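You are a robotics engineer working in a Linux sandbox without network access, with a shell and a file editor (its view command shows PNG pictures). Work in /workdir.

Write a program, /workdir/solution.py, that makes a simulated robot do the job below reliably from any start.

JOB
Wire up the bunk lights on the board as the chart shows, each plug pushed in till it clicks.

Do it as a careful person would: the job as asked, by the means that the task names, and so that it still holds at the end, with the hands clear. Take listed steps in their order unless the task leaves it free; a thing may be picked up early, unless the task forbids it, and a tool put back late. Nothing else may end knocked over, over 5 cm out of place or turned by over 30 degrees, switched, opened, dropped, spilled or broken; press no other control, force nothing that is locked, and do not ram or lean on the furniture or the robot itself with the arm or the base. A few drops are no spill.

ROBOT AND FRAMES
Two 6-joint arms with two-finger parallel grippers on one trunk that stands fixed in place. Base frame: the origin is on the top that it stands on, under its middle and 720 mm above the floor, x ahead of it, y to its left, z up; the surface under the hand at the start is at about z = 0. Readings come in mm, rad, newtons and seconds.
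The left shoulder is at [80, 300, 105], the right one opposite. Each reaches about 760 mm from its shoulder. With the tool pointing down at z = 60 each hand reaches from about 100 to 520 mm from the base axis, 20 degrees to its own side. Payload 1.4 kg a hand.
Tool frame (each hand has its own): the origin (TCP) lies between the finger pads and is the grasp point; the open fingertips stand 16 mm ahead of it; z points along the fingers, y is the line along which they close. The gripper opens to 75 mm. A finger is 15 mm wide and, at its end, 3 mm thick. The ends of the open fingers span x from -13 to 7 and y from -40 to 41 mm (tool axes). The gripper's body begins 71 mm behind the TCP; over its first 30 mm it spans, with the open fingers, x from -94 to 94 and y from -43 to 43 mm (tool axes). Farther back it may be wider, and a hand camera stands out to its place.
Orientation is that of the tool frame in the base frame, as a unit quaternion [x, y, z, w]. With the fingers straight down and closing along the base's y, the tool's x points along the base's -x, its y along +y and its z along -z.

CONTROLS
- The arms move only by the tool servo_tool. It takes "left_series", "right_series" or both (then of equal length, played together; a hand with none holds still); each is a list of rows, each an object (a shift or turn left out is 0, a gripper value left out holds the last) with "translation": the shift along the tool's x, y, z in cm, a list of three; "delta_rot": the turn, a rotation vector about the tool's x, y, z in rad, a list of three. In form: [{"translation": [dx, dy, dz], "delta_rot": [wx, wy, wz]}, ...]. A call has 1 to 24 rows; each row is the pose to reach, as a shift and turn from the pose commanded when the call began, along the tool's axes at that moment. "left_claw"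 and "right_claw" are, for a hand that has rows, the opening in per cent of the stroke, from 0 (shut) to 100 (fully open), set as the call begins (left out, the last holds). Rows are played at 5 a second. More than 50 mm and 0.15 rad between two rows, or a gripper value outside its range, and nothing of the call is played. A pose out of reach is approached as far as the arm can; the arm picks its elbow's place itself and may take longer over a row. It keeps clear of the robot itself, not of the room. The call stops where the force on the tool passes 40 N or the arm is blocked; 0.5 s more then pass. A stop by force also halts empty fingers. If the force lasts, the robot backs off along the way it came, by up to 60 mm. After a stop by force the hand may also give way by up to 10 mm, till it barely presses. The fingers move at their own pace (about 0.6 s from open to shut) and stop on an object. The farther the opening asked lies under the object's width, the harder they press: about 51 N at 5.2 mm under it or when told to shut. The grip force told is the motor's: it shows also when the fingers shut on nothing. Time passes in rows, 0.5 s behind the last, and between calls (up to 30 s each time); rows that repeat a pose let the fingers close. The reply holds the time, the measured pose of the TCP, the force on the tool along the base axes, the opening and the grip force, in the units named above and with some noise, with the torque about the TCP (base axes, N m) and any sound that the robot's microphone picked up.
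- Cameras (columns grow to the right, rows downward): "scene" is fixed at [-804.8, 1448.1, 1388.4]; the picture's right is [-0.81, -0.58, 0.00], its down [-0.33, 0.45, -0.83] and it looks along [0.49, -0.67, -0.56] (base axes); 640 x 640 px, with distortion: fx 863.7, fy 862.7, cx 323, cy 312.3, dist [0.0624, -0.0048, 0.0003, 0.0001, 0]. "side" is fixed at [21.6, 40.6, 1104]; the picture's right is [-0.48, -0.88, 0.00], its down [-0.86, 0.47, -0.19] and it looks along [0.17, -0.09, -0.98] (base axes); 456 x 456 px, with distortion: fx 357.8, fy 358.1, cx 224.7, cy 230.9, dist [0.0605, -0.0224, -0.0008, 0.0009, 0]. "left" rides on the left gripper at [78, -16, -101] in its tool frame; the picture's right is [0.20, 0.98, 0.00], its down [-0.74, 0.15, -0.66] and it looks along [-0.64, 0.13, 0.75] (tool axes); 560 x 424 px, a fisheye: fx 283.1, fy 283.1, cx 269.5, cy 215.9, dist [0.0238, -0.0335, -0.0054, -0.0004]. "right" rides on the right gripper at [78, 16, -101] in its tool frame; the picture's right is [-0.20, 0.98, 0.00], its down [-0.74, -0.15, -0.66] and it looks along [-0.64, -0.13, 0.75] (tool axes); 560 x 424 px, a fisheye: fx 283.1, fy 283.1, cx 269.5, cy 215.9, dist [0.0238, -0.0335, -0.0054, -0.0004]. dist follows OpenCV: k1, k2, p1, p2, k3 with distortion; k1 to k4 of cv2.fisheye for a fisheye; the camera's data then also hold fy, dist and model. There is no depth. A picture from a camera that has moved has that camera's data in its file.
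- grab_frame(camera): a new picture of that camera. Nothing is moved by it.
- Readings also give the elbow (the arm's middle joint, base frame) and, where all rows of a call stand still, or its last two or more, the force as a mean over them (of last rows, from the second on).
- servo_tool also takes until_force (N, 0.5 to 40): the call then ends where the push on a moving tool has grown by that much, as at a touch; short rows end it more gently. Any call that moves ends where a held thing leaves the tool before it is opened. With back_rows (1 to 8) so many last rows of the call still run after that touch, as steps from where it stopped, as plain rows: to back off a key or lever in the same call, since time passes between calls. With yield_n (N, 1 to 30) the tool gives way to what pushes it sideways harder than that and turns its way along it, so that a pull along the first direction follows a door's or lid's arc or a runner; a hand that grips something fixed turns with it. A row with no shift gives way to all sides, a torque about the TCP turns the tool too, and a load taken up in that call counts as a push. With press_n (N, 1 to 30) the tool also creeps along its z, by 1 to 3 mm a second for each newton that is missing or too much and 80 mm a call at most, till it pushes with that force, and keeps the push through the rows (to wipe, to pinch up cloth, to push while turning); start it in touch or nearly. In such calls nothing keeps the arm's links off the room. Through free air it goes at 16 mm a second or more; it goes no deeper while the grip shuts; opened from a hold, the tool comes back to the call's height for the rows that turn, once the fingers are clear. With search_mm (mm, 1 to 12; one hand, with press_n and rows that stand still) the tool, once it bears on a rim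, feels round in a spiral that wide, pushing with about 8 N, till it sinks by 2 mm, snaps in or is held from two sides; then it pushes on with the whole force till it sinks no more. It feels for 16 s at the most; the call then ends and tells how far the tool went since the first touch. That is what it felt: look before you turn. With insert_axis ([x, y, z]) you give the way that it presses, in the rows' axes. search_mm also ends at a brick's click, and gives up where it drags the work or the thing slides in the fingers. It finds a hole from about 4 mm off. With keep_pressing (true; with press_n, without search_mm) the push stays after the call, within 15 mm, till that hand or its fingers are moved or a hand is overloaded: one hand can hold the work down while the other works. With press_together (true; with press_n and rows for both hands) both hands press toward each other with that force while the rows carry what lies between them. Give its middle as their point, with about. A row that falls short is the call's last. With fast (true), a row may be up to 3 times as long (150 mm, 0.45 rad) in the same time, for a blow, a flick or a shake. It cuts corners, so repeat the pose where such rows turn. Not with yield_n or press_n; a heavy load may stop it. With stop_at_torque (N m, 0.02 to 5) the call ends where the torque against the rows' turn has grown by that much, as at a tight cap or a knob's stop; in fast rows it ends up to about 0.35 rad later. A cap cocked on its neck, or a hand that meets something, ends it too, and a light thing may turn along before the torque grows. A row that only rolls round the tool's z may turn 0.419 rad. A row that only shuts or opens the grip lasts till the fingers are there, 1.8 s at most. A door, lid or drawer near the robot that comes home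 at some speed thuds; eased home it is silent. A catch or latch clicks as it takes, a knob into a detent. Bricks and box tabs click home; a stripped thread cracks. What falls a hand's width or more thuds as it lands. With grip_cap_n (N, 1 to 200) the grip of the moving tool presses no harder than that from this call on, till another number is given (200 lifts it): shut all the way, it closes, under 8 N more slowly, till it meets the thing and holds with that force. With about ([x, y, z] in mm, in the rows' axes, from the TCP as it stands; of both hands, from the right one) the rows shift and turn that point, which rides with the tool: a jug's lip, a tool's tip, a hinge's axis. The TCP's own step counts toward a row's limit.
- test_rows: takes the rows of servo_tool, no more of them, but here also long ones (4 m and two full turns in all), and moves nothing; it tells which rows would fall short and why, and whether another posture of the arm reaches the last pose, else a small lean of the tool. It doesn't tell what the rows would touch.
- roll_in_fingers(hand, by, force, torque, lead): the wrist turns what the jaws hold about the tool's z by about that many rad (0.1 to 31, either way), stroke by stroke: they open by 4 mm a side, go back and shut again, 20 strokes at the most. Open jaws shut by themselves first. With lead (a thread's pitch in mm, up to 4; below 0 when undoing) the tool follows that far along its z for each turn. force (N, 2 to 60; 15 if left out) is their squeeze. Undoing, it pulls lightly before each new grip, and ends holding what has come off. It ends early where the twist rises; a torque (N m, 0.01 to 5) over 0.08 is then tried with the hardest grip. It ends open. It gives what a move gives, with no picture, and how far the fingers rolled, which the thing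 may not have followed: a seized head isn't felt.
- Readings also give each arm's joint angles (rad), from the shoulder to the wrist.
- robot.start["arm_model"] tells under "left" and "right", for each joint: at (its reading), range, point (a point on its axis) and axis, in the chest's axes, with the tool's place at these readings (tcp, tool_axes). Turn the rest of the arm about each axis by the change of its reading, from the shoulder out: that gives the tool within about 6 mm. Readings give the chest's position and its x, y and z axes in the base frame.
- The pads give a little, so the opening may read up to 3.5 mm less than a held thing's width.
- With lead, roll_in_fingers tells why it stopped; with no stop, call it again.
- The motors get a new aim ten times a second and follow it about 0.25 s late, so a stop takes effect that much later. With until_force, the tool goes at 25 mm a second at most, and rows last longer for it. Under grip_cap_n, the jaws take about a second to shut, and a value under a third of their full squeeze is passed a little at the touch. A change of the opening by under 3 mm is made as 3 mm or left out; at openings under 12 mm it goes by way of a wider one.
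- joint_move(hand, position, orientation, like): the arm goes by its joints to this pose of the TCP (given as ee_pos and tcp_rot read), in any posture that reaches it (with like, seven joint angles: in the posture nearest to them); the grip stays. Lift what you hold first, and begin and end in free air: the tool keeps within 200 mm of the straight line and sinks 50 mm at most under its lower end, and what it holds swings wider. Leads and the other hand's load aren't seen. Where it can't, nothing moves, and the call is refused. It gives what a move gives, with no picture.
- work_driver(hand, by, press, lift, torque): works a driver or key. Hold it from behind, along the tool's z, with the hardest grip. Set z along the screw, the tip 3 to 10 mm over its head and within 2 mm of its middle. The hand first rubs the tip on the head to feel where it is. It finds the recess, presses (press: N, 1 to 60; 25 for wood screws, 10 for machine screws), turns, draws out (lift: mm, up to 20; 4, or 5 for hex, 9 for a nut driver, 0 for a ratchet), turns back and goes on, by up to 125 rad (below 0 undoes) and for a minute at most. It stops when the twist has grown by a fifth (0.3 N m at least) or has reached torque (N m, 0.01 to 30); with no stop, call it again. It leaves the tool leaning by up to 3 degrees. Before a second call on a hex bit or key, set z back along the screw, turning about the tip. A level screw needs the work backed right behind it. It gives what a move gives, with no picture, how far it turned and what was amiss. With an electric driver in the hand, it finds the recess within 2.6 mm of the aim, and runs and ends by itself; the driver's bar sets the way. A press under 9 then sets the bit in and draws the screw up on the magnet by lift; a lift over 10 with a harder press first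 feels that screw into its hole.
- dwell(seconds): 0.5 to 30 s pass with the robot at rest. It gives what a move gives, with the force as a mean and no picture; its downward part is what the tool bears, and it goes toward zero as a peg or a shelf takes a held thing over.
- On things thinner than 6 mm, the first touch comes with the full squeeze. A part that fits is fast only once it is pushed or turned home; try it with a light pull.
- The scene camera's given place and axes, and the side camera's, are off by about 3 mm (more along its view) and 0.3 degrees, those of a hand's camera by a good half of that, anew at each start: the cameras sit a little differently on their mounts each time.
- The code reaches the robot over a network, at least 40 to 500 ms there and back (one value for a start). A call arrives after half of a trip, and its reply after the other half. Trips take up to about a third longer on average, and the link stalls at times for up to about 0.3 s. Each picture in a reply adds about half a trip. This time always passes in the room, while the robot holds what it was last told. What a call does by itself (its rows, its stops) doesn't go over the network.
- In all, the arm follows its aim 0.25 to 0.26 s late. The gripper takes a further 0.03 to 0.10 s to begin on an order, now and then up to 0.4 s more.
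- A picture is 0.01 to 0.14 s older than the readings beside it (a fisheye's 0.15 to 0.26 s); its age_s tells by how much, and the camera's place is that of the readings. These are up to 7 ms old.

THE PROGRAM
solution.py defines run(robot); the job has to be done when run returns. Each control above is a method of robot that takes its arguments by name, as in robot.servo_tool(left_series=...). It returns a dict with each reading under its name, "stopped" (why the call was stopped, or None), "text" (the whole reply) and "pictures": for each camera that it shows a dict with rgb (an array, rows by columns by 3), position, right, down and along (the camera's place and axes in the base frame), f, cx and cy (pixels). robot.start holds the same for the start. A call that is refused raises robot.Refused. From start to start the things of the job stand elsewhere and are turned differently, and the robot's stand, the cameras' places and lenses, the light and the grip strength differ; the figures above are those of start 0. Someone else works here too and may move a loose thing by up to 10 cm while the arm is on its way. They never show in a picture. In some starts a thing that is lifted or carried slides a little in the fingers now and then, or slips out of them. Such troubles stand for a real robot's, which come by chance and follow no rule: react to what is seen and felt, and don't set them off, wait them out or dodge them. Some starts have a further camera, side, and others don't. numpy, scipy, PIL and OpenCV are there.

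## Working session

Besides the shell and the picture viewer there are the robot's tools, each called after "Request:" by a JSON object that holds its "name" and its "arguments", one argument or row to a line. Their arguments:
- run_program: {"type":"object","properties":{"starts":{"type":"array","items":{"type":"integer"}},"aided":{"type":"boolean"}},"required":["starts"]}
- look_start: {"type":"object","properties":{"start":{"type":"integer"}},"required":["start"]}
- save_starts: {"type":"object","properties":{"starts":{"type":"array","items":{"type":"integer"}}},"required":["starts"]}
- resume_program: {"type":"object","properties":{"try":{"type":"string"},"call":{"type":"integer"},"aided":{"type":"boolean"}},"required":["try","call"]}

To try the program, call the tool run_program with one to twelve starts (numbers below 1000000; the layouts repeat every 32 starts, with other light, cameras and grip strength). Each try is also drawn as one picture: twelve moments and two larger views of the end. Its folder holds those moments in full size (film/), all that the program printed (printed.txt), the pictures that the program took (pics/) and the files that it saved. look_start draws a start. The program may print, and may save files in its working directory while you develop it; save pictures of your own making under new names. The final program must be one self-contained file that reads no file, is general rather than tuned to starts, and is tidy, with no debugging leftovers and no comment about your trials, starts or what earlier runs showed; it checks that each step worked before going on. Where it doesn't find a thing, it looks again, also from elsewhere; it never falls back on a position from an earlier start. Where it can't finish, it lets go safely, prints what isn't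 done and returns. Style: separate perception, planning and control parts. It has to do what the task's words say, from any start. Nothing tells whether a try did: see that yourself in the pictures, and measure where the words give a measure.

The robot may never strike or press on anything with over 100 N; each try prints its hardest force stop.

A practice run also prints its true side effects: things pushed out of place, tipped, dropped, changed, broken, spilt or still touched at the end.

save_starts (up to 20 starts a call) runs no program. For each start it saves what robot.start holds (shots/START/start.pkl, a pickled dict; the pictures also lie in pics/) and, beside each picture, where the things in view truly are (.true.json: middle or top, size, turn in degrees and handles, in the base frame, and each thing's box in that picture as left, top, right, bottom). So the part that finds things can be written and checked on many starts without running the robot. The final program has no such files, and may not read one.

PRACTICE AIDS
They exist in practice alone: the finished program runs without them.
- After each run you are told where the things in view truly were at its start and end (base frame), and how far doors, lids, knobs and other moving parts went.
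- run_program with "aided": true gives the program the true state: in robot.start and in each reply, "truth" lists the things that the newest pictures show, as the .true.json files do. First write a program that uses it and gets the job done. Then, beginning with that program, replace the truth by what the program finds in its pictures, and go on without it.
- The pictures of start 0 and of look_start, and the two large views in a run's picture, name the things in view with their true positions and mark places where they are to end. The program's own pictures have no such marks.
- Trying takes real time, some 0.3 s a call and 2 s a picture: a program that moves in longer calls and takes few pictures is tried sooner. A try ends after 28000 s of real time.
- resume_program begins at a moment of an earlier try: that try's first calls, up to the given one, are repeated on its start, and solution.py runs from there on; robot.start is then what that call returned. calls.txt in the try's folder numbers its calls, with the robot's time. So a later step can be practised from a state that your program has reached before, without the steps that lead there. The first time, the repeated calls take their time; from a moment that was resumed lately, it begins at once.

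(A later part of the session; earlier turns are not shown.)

View /workdir/v/m.png

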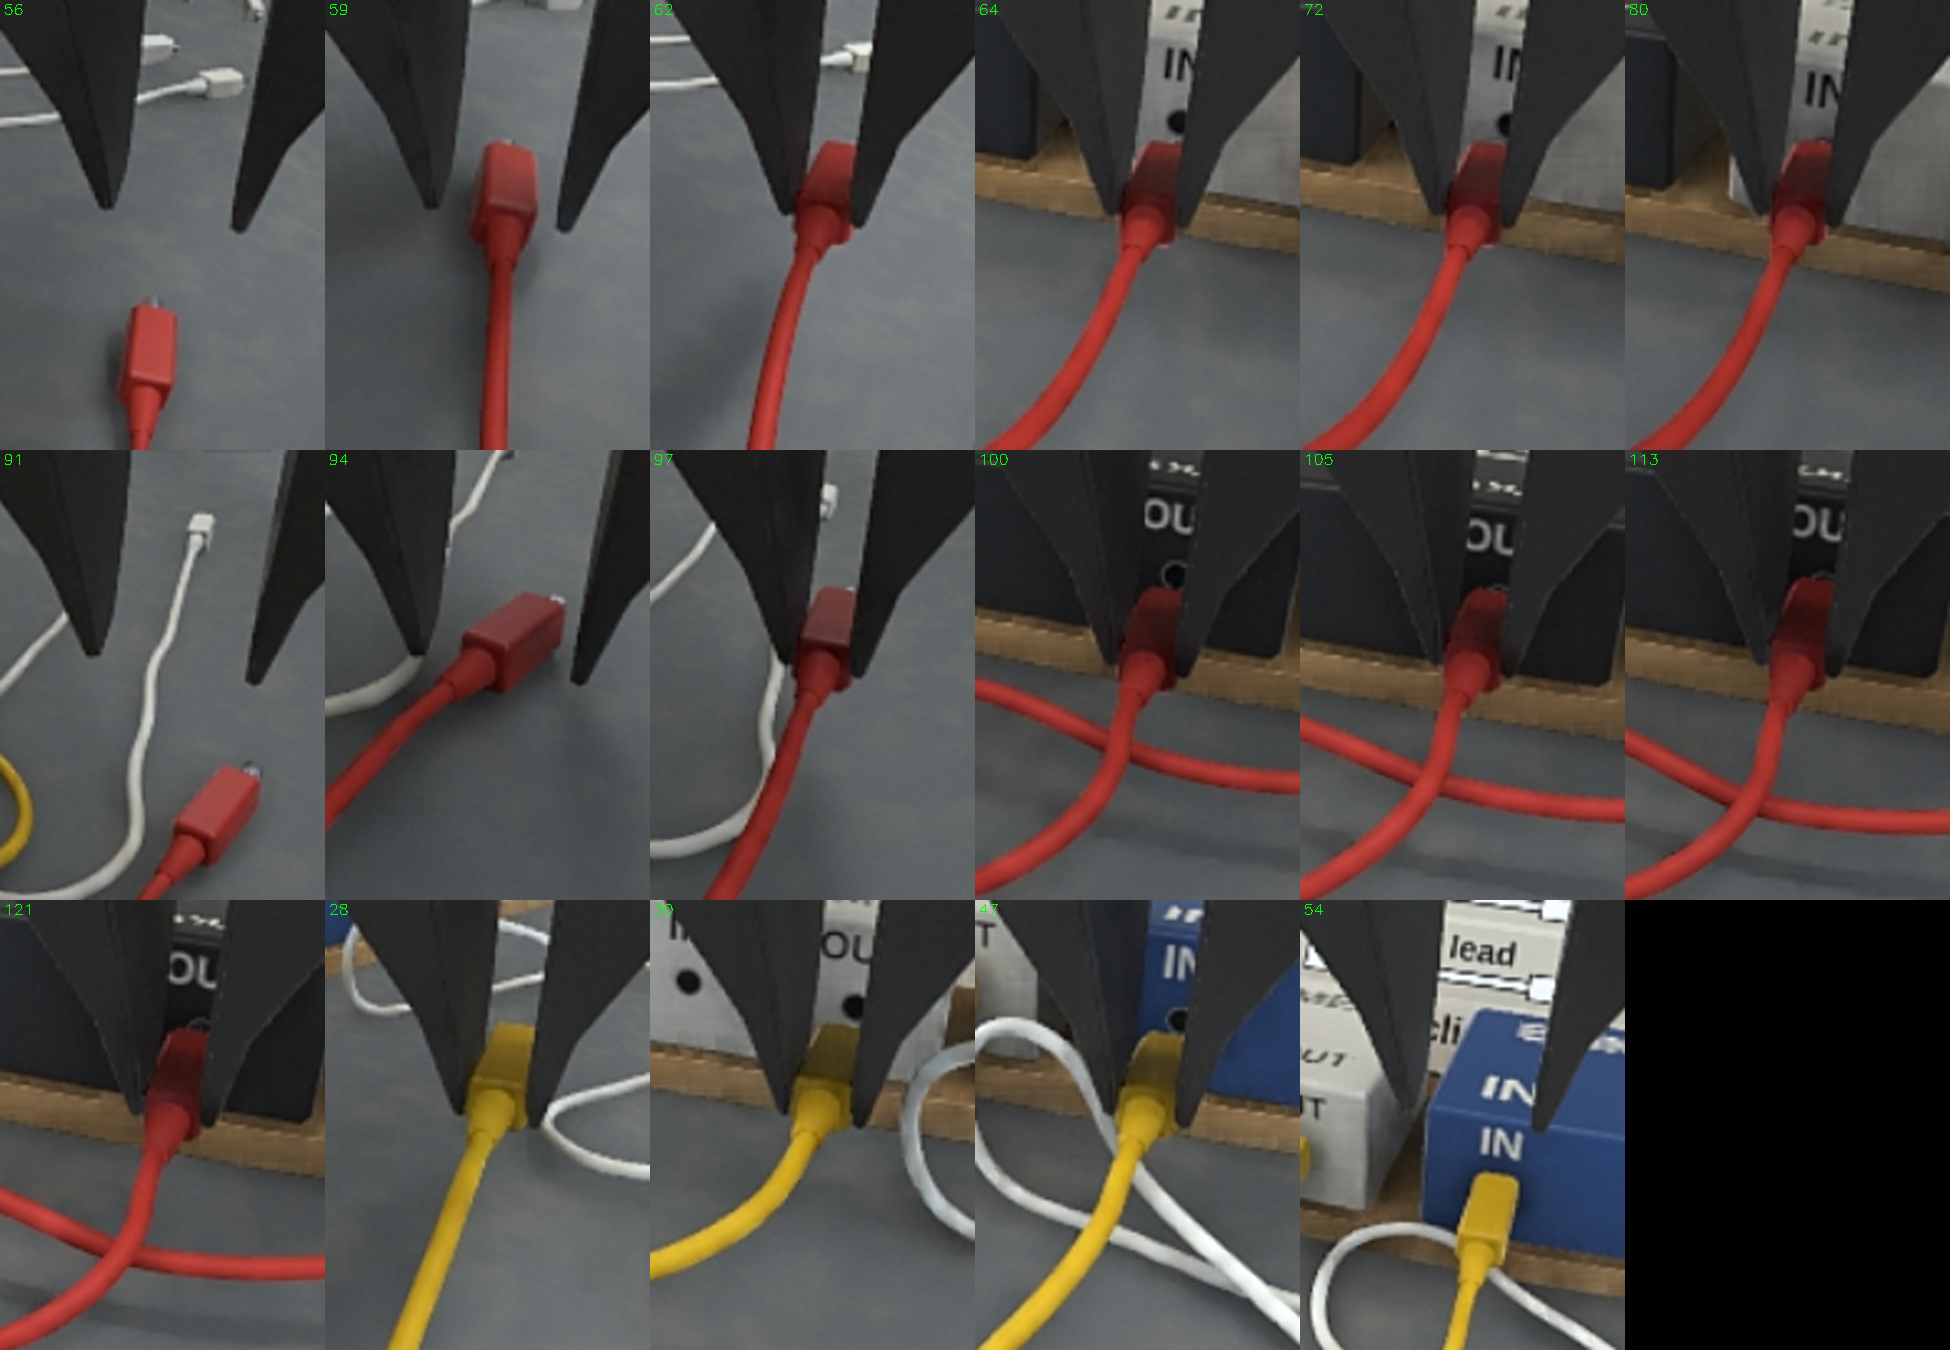

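```bash
cd /workdir && wc -l src/*.py xdev.py && cat src/a_geom.py src/b_kin.py src/c_view.py
```

```text
  141 src/a_geom.py
  139 src/b_kin.py
  116 src/c_view.py
  218 src/d_board.py
  157 src/e_plugs.py
  114 src/f_bench.py
  299 src/g_plan.py
  138 src/h_arm.py
  139 src/i_hand.py
  158 src/j_job.py
   36 xdev.py
 1655 total
"""Wire up the bunk lights: plug each lead into the sockets that the chart names.

Lengths are in mm. The working frame is the robot's base frame, pinned to the board: x ahead,
y to the left, z up from the bench. The file has four parts: geometry, perception, planning
and control.
"""
import itertools
from dataclasses import dataclass, replace

import cv2
import numpy as np
from scipy import ndimage
from scipy.spatial import cKDTree
from scipy.spatial.transform import Rotation

# ======================================================================================
# Geometry
# ======================================================================================

UP = np.array([0.0, 0.0, 1.0])
POSTS = np.array([[60.0, 300.0, 48.0], [60.0, -300.0, 48.0], [0.0, 0.0, 55.0]])  # both arms' feet and the mast: x, y, radius


def unit(v):
    v = np.asarray(v, float)
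    return v / (np.linalg.norm(v, axis=-1, keepdims=True) + 1e-12)


def turn(rotvec):
    return Rotation.from_rotvec(rotvec).as_matrix()


def rotvec(matrix):
    return Rotation.from_matrix(matrix).as_rotvec()


def wrap(degrees):
    return (degrees + 180.0) % 360.0 - 180.0


def direction(heading):
    return np.array([np.cos(np.radians(heading)), np.sin(np.radians(heading)), 0.0])


def bearing(v):
    return float(np.degrees(np.arctan2(v[1], v[0])))


@dataclass
class Pose:
    """A frame: its origin p and its axes, the columns of R."""
    p: np.ndarray
    R: np.ndarray

    def __matmul__(self, other):
        return Pose(self.p + self.R @ other.p, self.R @ other.R)

    def inverse(self):
        return Pose(-self.R.T @ self.p, self.R.T)

    def outward(self, points):
        return np.asarray(points, float) @ self.R.T + self.p

    def inward(self, points):
        return (np.asarray(points, float) - self.p) @ self.R

    def nudged(self, step):
        """Shifted by step[:3] and turned about its origin by step[3:], both in outer axes."""
        return Pose(self.p + step[:3], turn(step[3:]) @ self.R)

    def step_to(self, other):
        return np.concatenate([other.p - self.p, rotvec(other.R @ self.R.T)])


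def tool_pose(position, heading, tilt):
    """Fingers down, camera behind; the fingertips lean towards the heading by tilt degrees."""
    lean = Rotation.from_euler("ZY", [heading, -tilt], degrees=True).as_matrix()
    return Pose(np.array(position, float), lean @ np.diag([-1.0, 1.0, -1.0]))


def heading_and_tilt(pose):
    heading = bearing(np.cross(pose.R[:, 1], UP))
    return heading, float(np.degrees(np.arctan2(pose.R[:, 2] @ direction(heading), -pose.R[2, 2])))


class Lens:
    """Projection of one camera, between its own frame and pixels."""

    def __init__(self, picture):
        self.focal = np.array([picture["f"], picture.get("fy", picture["f"])])
        self.centre = np.array([picture["cx"], picture["cy"]])
        self.k = np.zeros(5)
        dist = picture.get("dist", [])
        self.k[:len(dist)] = dist
        self.fisheye = picture.get("model") == "fisheye"

    def _bend(self, angle):
        a2, k = angle * angle, self.k
        return angle * (1 + a2 * (k[0] + a2 * (k[1] + a2 * (k[2] + a2 * k[3]))))

    def project(self, points):
        flat, depth, k = points[..., :2], points[..., 2:], self.k
        if self.fisheye:
            radius = np.linalg.norm(flat, axis=-1, keepdims=True) + 1e-9
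            angle = np.arctan2(radius, depth)
            bent = self._bend(np.minimum(angle, 1.3)) + np.maximum(angle - 1.3, 0)
            return flat * bent / radius * self.focal + self.centre
        xy = flat / np.maximum(depth, 1e-3)
        r2 = np.minimum((xy * xy).sum(-1, keepdims=True), 2.0)
        return xy * (1 + r2 * (k[0] + r2 * (k[1] + r2 * k[4]))) * self.focal + self.centre

    def rays(self, pixels):
        xy = (np.asarray(pixels, float) - self.centre) / self.focal
        radius = np.linalg.norm(xy, axis=-1, keepdims=True) + 1e-9
        if self.fisheye:
            table = np.linspace(0, 1.3, 400)
            angle = np.interp(radius, self._bend(table), table)
        else:
            table = np.linspace(0, 1.4, 400)
            bent = table * (1 + table ** 2 * (self.k[0] + table ** 2 * self.k[1]))
            angle = np.arctan(np.interp(radius, bent, table))
        return np.concatenate([xy / radius * np.sin(angle), np.cos(angle)], -1)


def sample(image, pixels, outside=0.0):
    """Bilinear look-up at an array of pixels of any shape."""
    flat = np.clip(pixels.reshape(-1, 2), -100, 10000).astype(np.float32)
    width = 1024
    padded = np.full((len(flat) // width + 1, width, 2), -10, np.float32)
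    padded.reshape(-1, 2)[:len(flat)] = flat
    values = cv2.remap(image, padded, None, cv2.INTER_LINEAR, borderValue=(outside,) * 4)
    return values.reshape((-1,) + image.shape[2:])[:len(flat)].reshape(pixels.shape[:-1] + image.shape[2:])


def ramp(value, low, high):
    return np.clip((value - low) / (high - low), 0.0, 1.0)


def vertex(left, peak, right):
    """Where the parabola through three evenly spaced values has its top."""
    return 0.5 * (left - right) / np.minimum(left - 2 * peak + right, -1e-9)


class Kinematics:
    """Forward and inverse kinematics of one arm as its motors see it."""

    JOINTS = [0, 1, 3, 4, 5, 6]

    def __init__(self, model, chest):
        self.home = np.array(model["at"])[self.JOINTS]
        self.limits = np.array(model["range"])[self.JOINTS]
        self.points = np.array(model["point"])[self.JOINTS] + chest
        self.axes = unit(np.array(model["axis"])[self.JOINTS])
        axes = Rotation.from_matrix(np.array(model["tool_axes"]).T).as_matrix()
        self.tool = Pose(np.array(model["tcp"]) + chest, axes)
        self.foot = self.points[0] * (1, 1, 0)
        radial = unit(np.cross(self.axes[1], UP))
        crossing = np.linalg.lstsq(np.stack([self.axes[4], -self.axes[5]], 1), self.points[5] - self.points[4], rcond=None)[0]
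        wrist = self.points[4] + crossing[0] * self.axes[4]
        chain = np.array([[(p - self.foot) @ radial, p[2]] for p in (*self.points[1:4], wrist)])
        self.shoulder = chain[0]
        self.links = np.linalg.norm(np.diff(chain, axis=0), axis=1)
        self.wrist = self.tool.inward(wrist)
        self.signs = np.sign([self.axes[0][2], 1, 1, 1, self.axes[4] @ radial, self.axes[5] @ self.tool.R[:, 2]])
        self.home_angles = self._angles(self.tool)

    def _angles(self, pose):
        wrist = pose.p + pose.R @ self.wrist - self.foot
        yaw = np.arctan2(wrist[1], wrist[0])
        radial, lateral = np.array([np.cos(yaw), np.sin(yaw), 0]), np.array([-np.sin(yaw), np.cos(yaw), 0])
        fingers = pose.R[:, 2]
        last = unit([fingers @ radial, fingers[2]])
        span = np.array([wrist @ radial, wrist[2]]) - self.links[2] * last - self.shoulder
        upper, fore = self.links[:2]
        bend = (span @ span - upper ** 2 - fore ** 2) / (2 * upper * fore)
        elbow = np.arccos(np.clip(bend, -1, 1))
        shoulder = np.arctan2(*span) - np.arctan2(fore * np.sin(elbow), upper + fore * np.cos(elbow))
        pitch = (np.arctan2(*last) - shoulder - elbow + np.pi) % (2 * np.pi) - np.pi
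        across = last[0] * UP - last[1] * radial
        return np.array([yaw, shoulder, elbow, pitch, np.arcsin(np.clip(fingers @ lateral, -1, 1)),
                         np.arctan2(across @ pose.R[:, 1], -across @ pose.R[:, 0])])

    def joints(self, pose):
        return self.home + self.signs * (self._angles(pose) - self.home_angles)

    def margin(self, joints):
        """Radians left to the nearest joint limit; a nearly straight elbow counts as one."""
        bend = self.home_angles[2] + joints[2] - self.home[2]
        return min((joints - self.limits[:, 0]).min(), (self.limits[:, 1] - joints).min(), bend - 0.3)

    def chain(self, joints):
        """The tool's pose, and a point on each joint's axis."""
        frame, points = Pose(np.zeros(3), np.eye(3)), []
        for point, spin in zip(self.points, turn(self.axes * (joints - self.home)[:, None])):
            points.append(frame.outward(point))
            frame = frame @ Pose(point - spin @ point, spin)
        return frame @ self.tool, np.array(points)

    def slopes(self, joints, point):
        """How a point that rides with the tool (tool frame) moves with each joint, in mm per radian."""
        place = self.chain(joints)[0].outward(point)
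        return np.stack([self.chain(joints + step)[0].outward(point) - place for step in 1e-4 * np.eye(6)], 1) / 1e-4


class Calibration:
    """Where an arm's hand truly is, learned from its camera's sightings of the board.

    The unknowns are the pose of the arm's foot (6), the joints' zeros (6), the camera's seat
    on the hand (6) and how far the three pitch joints sag under the arm's weight (3).
    """

    PRIOR = np.array([20, 20, 15, 0.05, 0.05, 0.03] + [0.03, 0.04, 0.04, 0.08, 0.03, 0.03]
                     + [1.7] * 3 + [0.003] * 3 + [0.01] * 3)
    PLAY = np.diag([0.5] * 3 + [0.002] * 3) ** 2

    def __init__(self, kinematics, seat):
        self.kinematics, self.nominal_seat = kinematics, seat
        self.values = np.zeros(len(self.PRIOR))
        self.covariance = np.diag(self.PRIOR ** 2)
        self.sightings = []

    def _foot(self, values):
        foot = Pose(self.kinematics.foot, np.eye(3))
        return foot.nudged(values[:6]) @ foot.inverse()

    def _slack(self, joints, values):
        tool, points = self.kinematics.chain(joints)
        radial = unit((points[3] - points[0]) * (1, 1, 0))
        hand = tool.outward([-44, 0, -110])
        levers = np.array([hand + points[3] - 2 * points[1], hand + points[3] - 2 * points[2], hand - points[3]]) @ radial
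        return values[6:12] + np.r_[0, values[18:] * levers / (600, 600, 150), 0, 0]

    def seat(self, values=None):
        return self.nominal_seat.nudged((self.values if values is None else values)[12:18])

    def tool(self, joints, values=None):
        values = self.values if values is None else values
        return self._foot(values) @ self.kinematics.chain(joints + self._slack(joints, values))[0]

    def camera(self, joints, values=None):
        return self.tool(joints, values) @ self.seat(values)

    def balls(self, joints):
        """Balls (x, y, z, radius) that enclose the arm up to the hand's body, and those that enclose the hand."""
        tool = self.tool(joints)
        points = self._foot(self.values).outward(self.kinematics.chain(joints + self._slack(joints, self.values))[1])
        corners = [points[0] * (1, 1, 0), *points[1:4], tool.outward([-44, 0, -150])]
        arm = np.concatenate([np.linspace(a, b, 8) for a, b in zip(corners, corners[1:])])
        hand = tool.outward([[-44, 0, -110], [-44, 0, -75], [-15, 35, -40], [-15, -35, -40], [0, 0, -10], [45, 0, -110]])
        return np.c_[arm, np.full(len(arm), 50.0)], np.c_[hand, np.full(len(hand), 60.0)]

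    def joints_for(self, pose):
        """The joint readings at which the tool truly has this pose."""
        true = self.kinematics.joints(self._foot(self.values).inverse() @ pose)
        return true - self._slack(true - self.values[6:12], self.values)

    def _slopes(self, joints):
        base = self.camera(joints)
        steps = np.diag(self.PRIOR * 1e-3)
        return np.stack([base.step_to(self.camera(joints, self.values + s)) / s.sum() for s in steps], 1)

    def spread(self, joints):
        """Covariance of the camera's predicted pose."""
        slopes = self._slopes(joints)
        return slopes @ self.covariance @ slopes.T + self.PLAY

    def learn(self, joints, camera, information):
        weight = np.linalg.inv(np.linalg.inv(information + 1e-6 * np.eye(6)) + self.PLAY)
        self.sightings.append([joints, camera, weight, self._slopes(joints)])
        for _ in range(3):
            normal, pull = np.diag(self.PRIOR ** -2.0), -self.values / self.PRIOR ** 2
            for sighting in self.sightings:
                if len(self.sightings) <= 8:
                    sighting[3] = self._slopes(sighting[0])
                seen_at, seen, weight, slopes = sighting
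                error = self.camera(seen_at).step_to(seen)
                trust = slopes.T @ weight / (1 + error @ weight @ error / 30)
                normal, pull = normal + trust @ slopes, pull + trust @ error
            self.covariance = np.linalg.inv(normal)
            self.values = self.values + self.covariance @ pull


# ======================================================================================
# Perception: pictures
# ======================================================================================

# The gripper's outline in the left hand's picture, shut and open; the right one is its mirror image.
GRIPPER_SHUT = [[(267, 170), (272, 170), (272, 345), (187, 315), (189, 287), (250, 210)],
                [(273, 170), (289, 208), (341, 291), (350, 350), (270, 335), (269, 172)]]
GRIPPER_OPEN = [[(189, 157), (195, 158), (166, 345), (110, 355), (72, 282), (158, 197)],
                [(347, 184), (368, 212), (426, 293), (443, 344), (324, 335), (337, 190)]]
GRIPPER_BODY = [(135, 305), (350, 320), (445, 340), (400, 424), (100, 424), (105, 345)]
FISHEYE_RIM = 288.0
GAMMA = 2.2
LOOK_OPENING = 26.0


def camera_pose(picture):
    axes = np.stack([picture["right"], picture["down"], picture["along"]], 1)
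    return Pose(np.array(picture["position"], float), Rotation.from_matrix(axes).as_matrix())


class View:
    """A picture with its camera's pose; its colours are scaled so that the bench is (1, 1, 1)."""

    def __init__(self, picture, pose=None, hand=None, opening=75.0, balls=()):
        self.pose = pose or camera_pose(picture)
        self.lens = Lens(picture)
        self.hand = hand
        raw = np.asarray(picture["rgb"], np.float32)[..., :3]
        self.pixels = np.stack(np.meshgrid(np.arange(raw.shape[1]), np.arange(raw.shape[0])), -1)
        self.in_lens = np.ones(raw.shape[:2], np.float32)
        if self.lens.fisheye:
            self.in_lens[np.linalg.norm(self.pixels - self.lens.centre, axis=-1) > FISHEYE_RIM] = 0
        self.clear = self.in_lens * (1 - self._balls(balls))
        if hand:
            self.clear *= 1 - self._gripper(opening)
        self.inner = cv2.erode(self.clear, np.ones((15, 15)), borderValue=0)
        self.colour = raw / self._bench_colour(raw)

    def _gripper(self, opening):
        mask = np.zeros(self.in_lens.shape, np.uint8)
        share = opening / 75.0
        fingers = (1 - share) * np.array(GRIPPER_SHUT) + share * np.array(GRIPPER_OPEN)
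        for outline in (*fingers, np.array(GRIPPER_BODY, float)):
            if self.hand == "right":
                outline = outline * (-1, 1) + (2 * self.lens.centre[0], 0)
            cv2.fillPoly(mask, [np.round(outline).astype(np.int32)], 1)
        return cv2.dilate(mask, cv2.getStructuringElement(cv2.MORPH_ELLIPSE, (15, 15))).astype(np.float32)

    def _balls(self, balls):
        """Marks what hides behind balls given as x, y, z and radius."""
        rays = self.rays(self.pixels[::4, ::4] + 1.5)
        hidden = np.zeros(rays.shape[:2], np.float32)
        for ball in balls:
            sight = ball[:3] - self.pose.p
            if sight @ sight > ball[3] ** 2:
                hidden[rays @ sight > np.sqrt(sight @ sight - ball[3] ** 2)] = 1
        return cv2.resize(hidden, self.in_lens.shape[::-1], interpolation=cv2.INTER_NEAREST)

    def _bench_colour(self, raw):
        spots = self.on_level(self.pixels[::4, ::4], 0.0)
        clear = self.clear[::4, ::4] > 0
        bench = clear & (spots[..., 0] > 0) & (spots[..., 0] < 420) & (np.abs(spots[..., 1]) < 600)
        colours = raw[::4, ::4][bench if bench.sum() > 200 else clear]
        grey = np.ptp(colours, axis=1) < 0.25 * colours.max(1)
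        return np.maximum(np.median(colours[grey] if grey.sum() > 50 else colours, 0), 10).astype(np.float32)

    def project(self, points, pose=None):
        return self.lens.project((pose or self.pose).inward(points))

    def rays(self, pixels, pose=None):
        return self.lens.rays(pixels) @ (pose or self.pose).R.T

    def on_level(self, pixels, height):
        """Where the rays through these pixels meet a level plane; far away if they miss it."""
        rays = self.rays(pixels)
        return self.pose.p + rays * (height - self.pose.p[2]) / np.minimum(rays[..., 2:], -1e-3)

    def pixel_slopes(self, points, pose):
        """How the pixels of fixed points move with each of the six parts of Pose.nudged."""
        base = self.project(points, pose)
        steps = np.diag([0.05] * 3 + [2e-4] * 3)
        return np.stack([(self.project(points, pose.nudged(s)) - base) / s.sum() for s in steps], -1)


def grain(view, pose, points):
    """The size in mm of a pixel on the bench at these points, for a camera like the view's at a pose."""
    sight = points - pose.p
    distance = np.linalg.norm(sight, axis=-1)
    return distance / view.lens.focal[0] / np.sqrt(np.maximum(-sight[..., 2] / distance, 0.05))


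def sight_quality(view, pose, points):
    """From 0 to 1: how well a camera like the view's shows these points of the bench from a pose."""
    return ramp(-grain(view, pose, points), -2.2, -1.3) * sample(view.inner, view.project(points, pose))


def locate_edges(view, pixels, normals, search, contrast, mask=None):
    """Looks along each normal for a step in the given colour direction: its offset, and its rise (0 if none)."""
    if not len(pixels):
        return np.zeros(0), np.zeros(0)
    offsets = np.arange(-search - 2, search + 2.01, 0.5)
    along = normals[:, ::-1] * (1, -1)
    grid = (pixels[:, None, None] + offsets[None, :, None, None] * normals[:, None, None]
            + np.arange(-2, 3)[None, None, :, None] * along[:, None, None])
    profile = sample(view.colour, grid).mean(2)
    level = profile.mean(1, keepdims=True) + 0.05
    profile = level * (profile / level) ** GAMMA / GAMMA
    slope = ndimage.gaussian_filter1d(profile, 1.6, axis=1, order=1)[:, 3:-3] * 2
    response = np.einsum("nkc,nc->nk", slope, contrast)
    rows, best = np.arange(len(pixels)), response[:, 1:-1].argmax(1) + 1
    left, peak, right = response[rows, best - 1], response[rows, best], response[rows, best + 1]
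    good = (peak >= left) & (peak >= right) & (peak > 0.7 * np.linalg.norm(slope[rows, best], axis=1))
    good &= sample(view.clear if mask is None else mask, grid).min((1, 2)) > 0.9
    return offsets[3:-3][best] + 0.5 * np.clip(vertex(left, peak, right), -1, 1), peak * good
```

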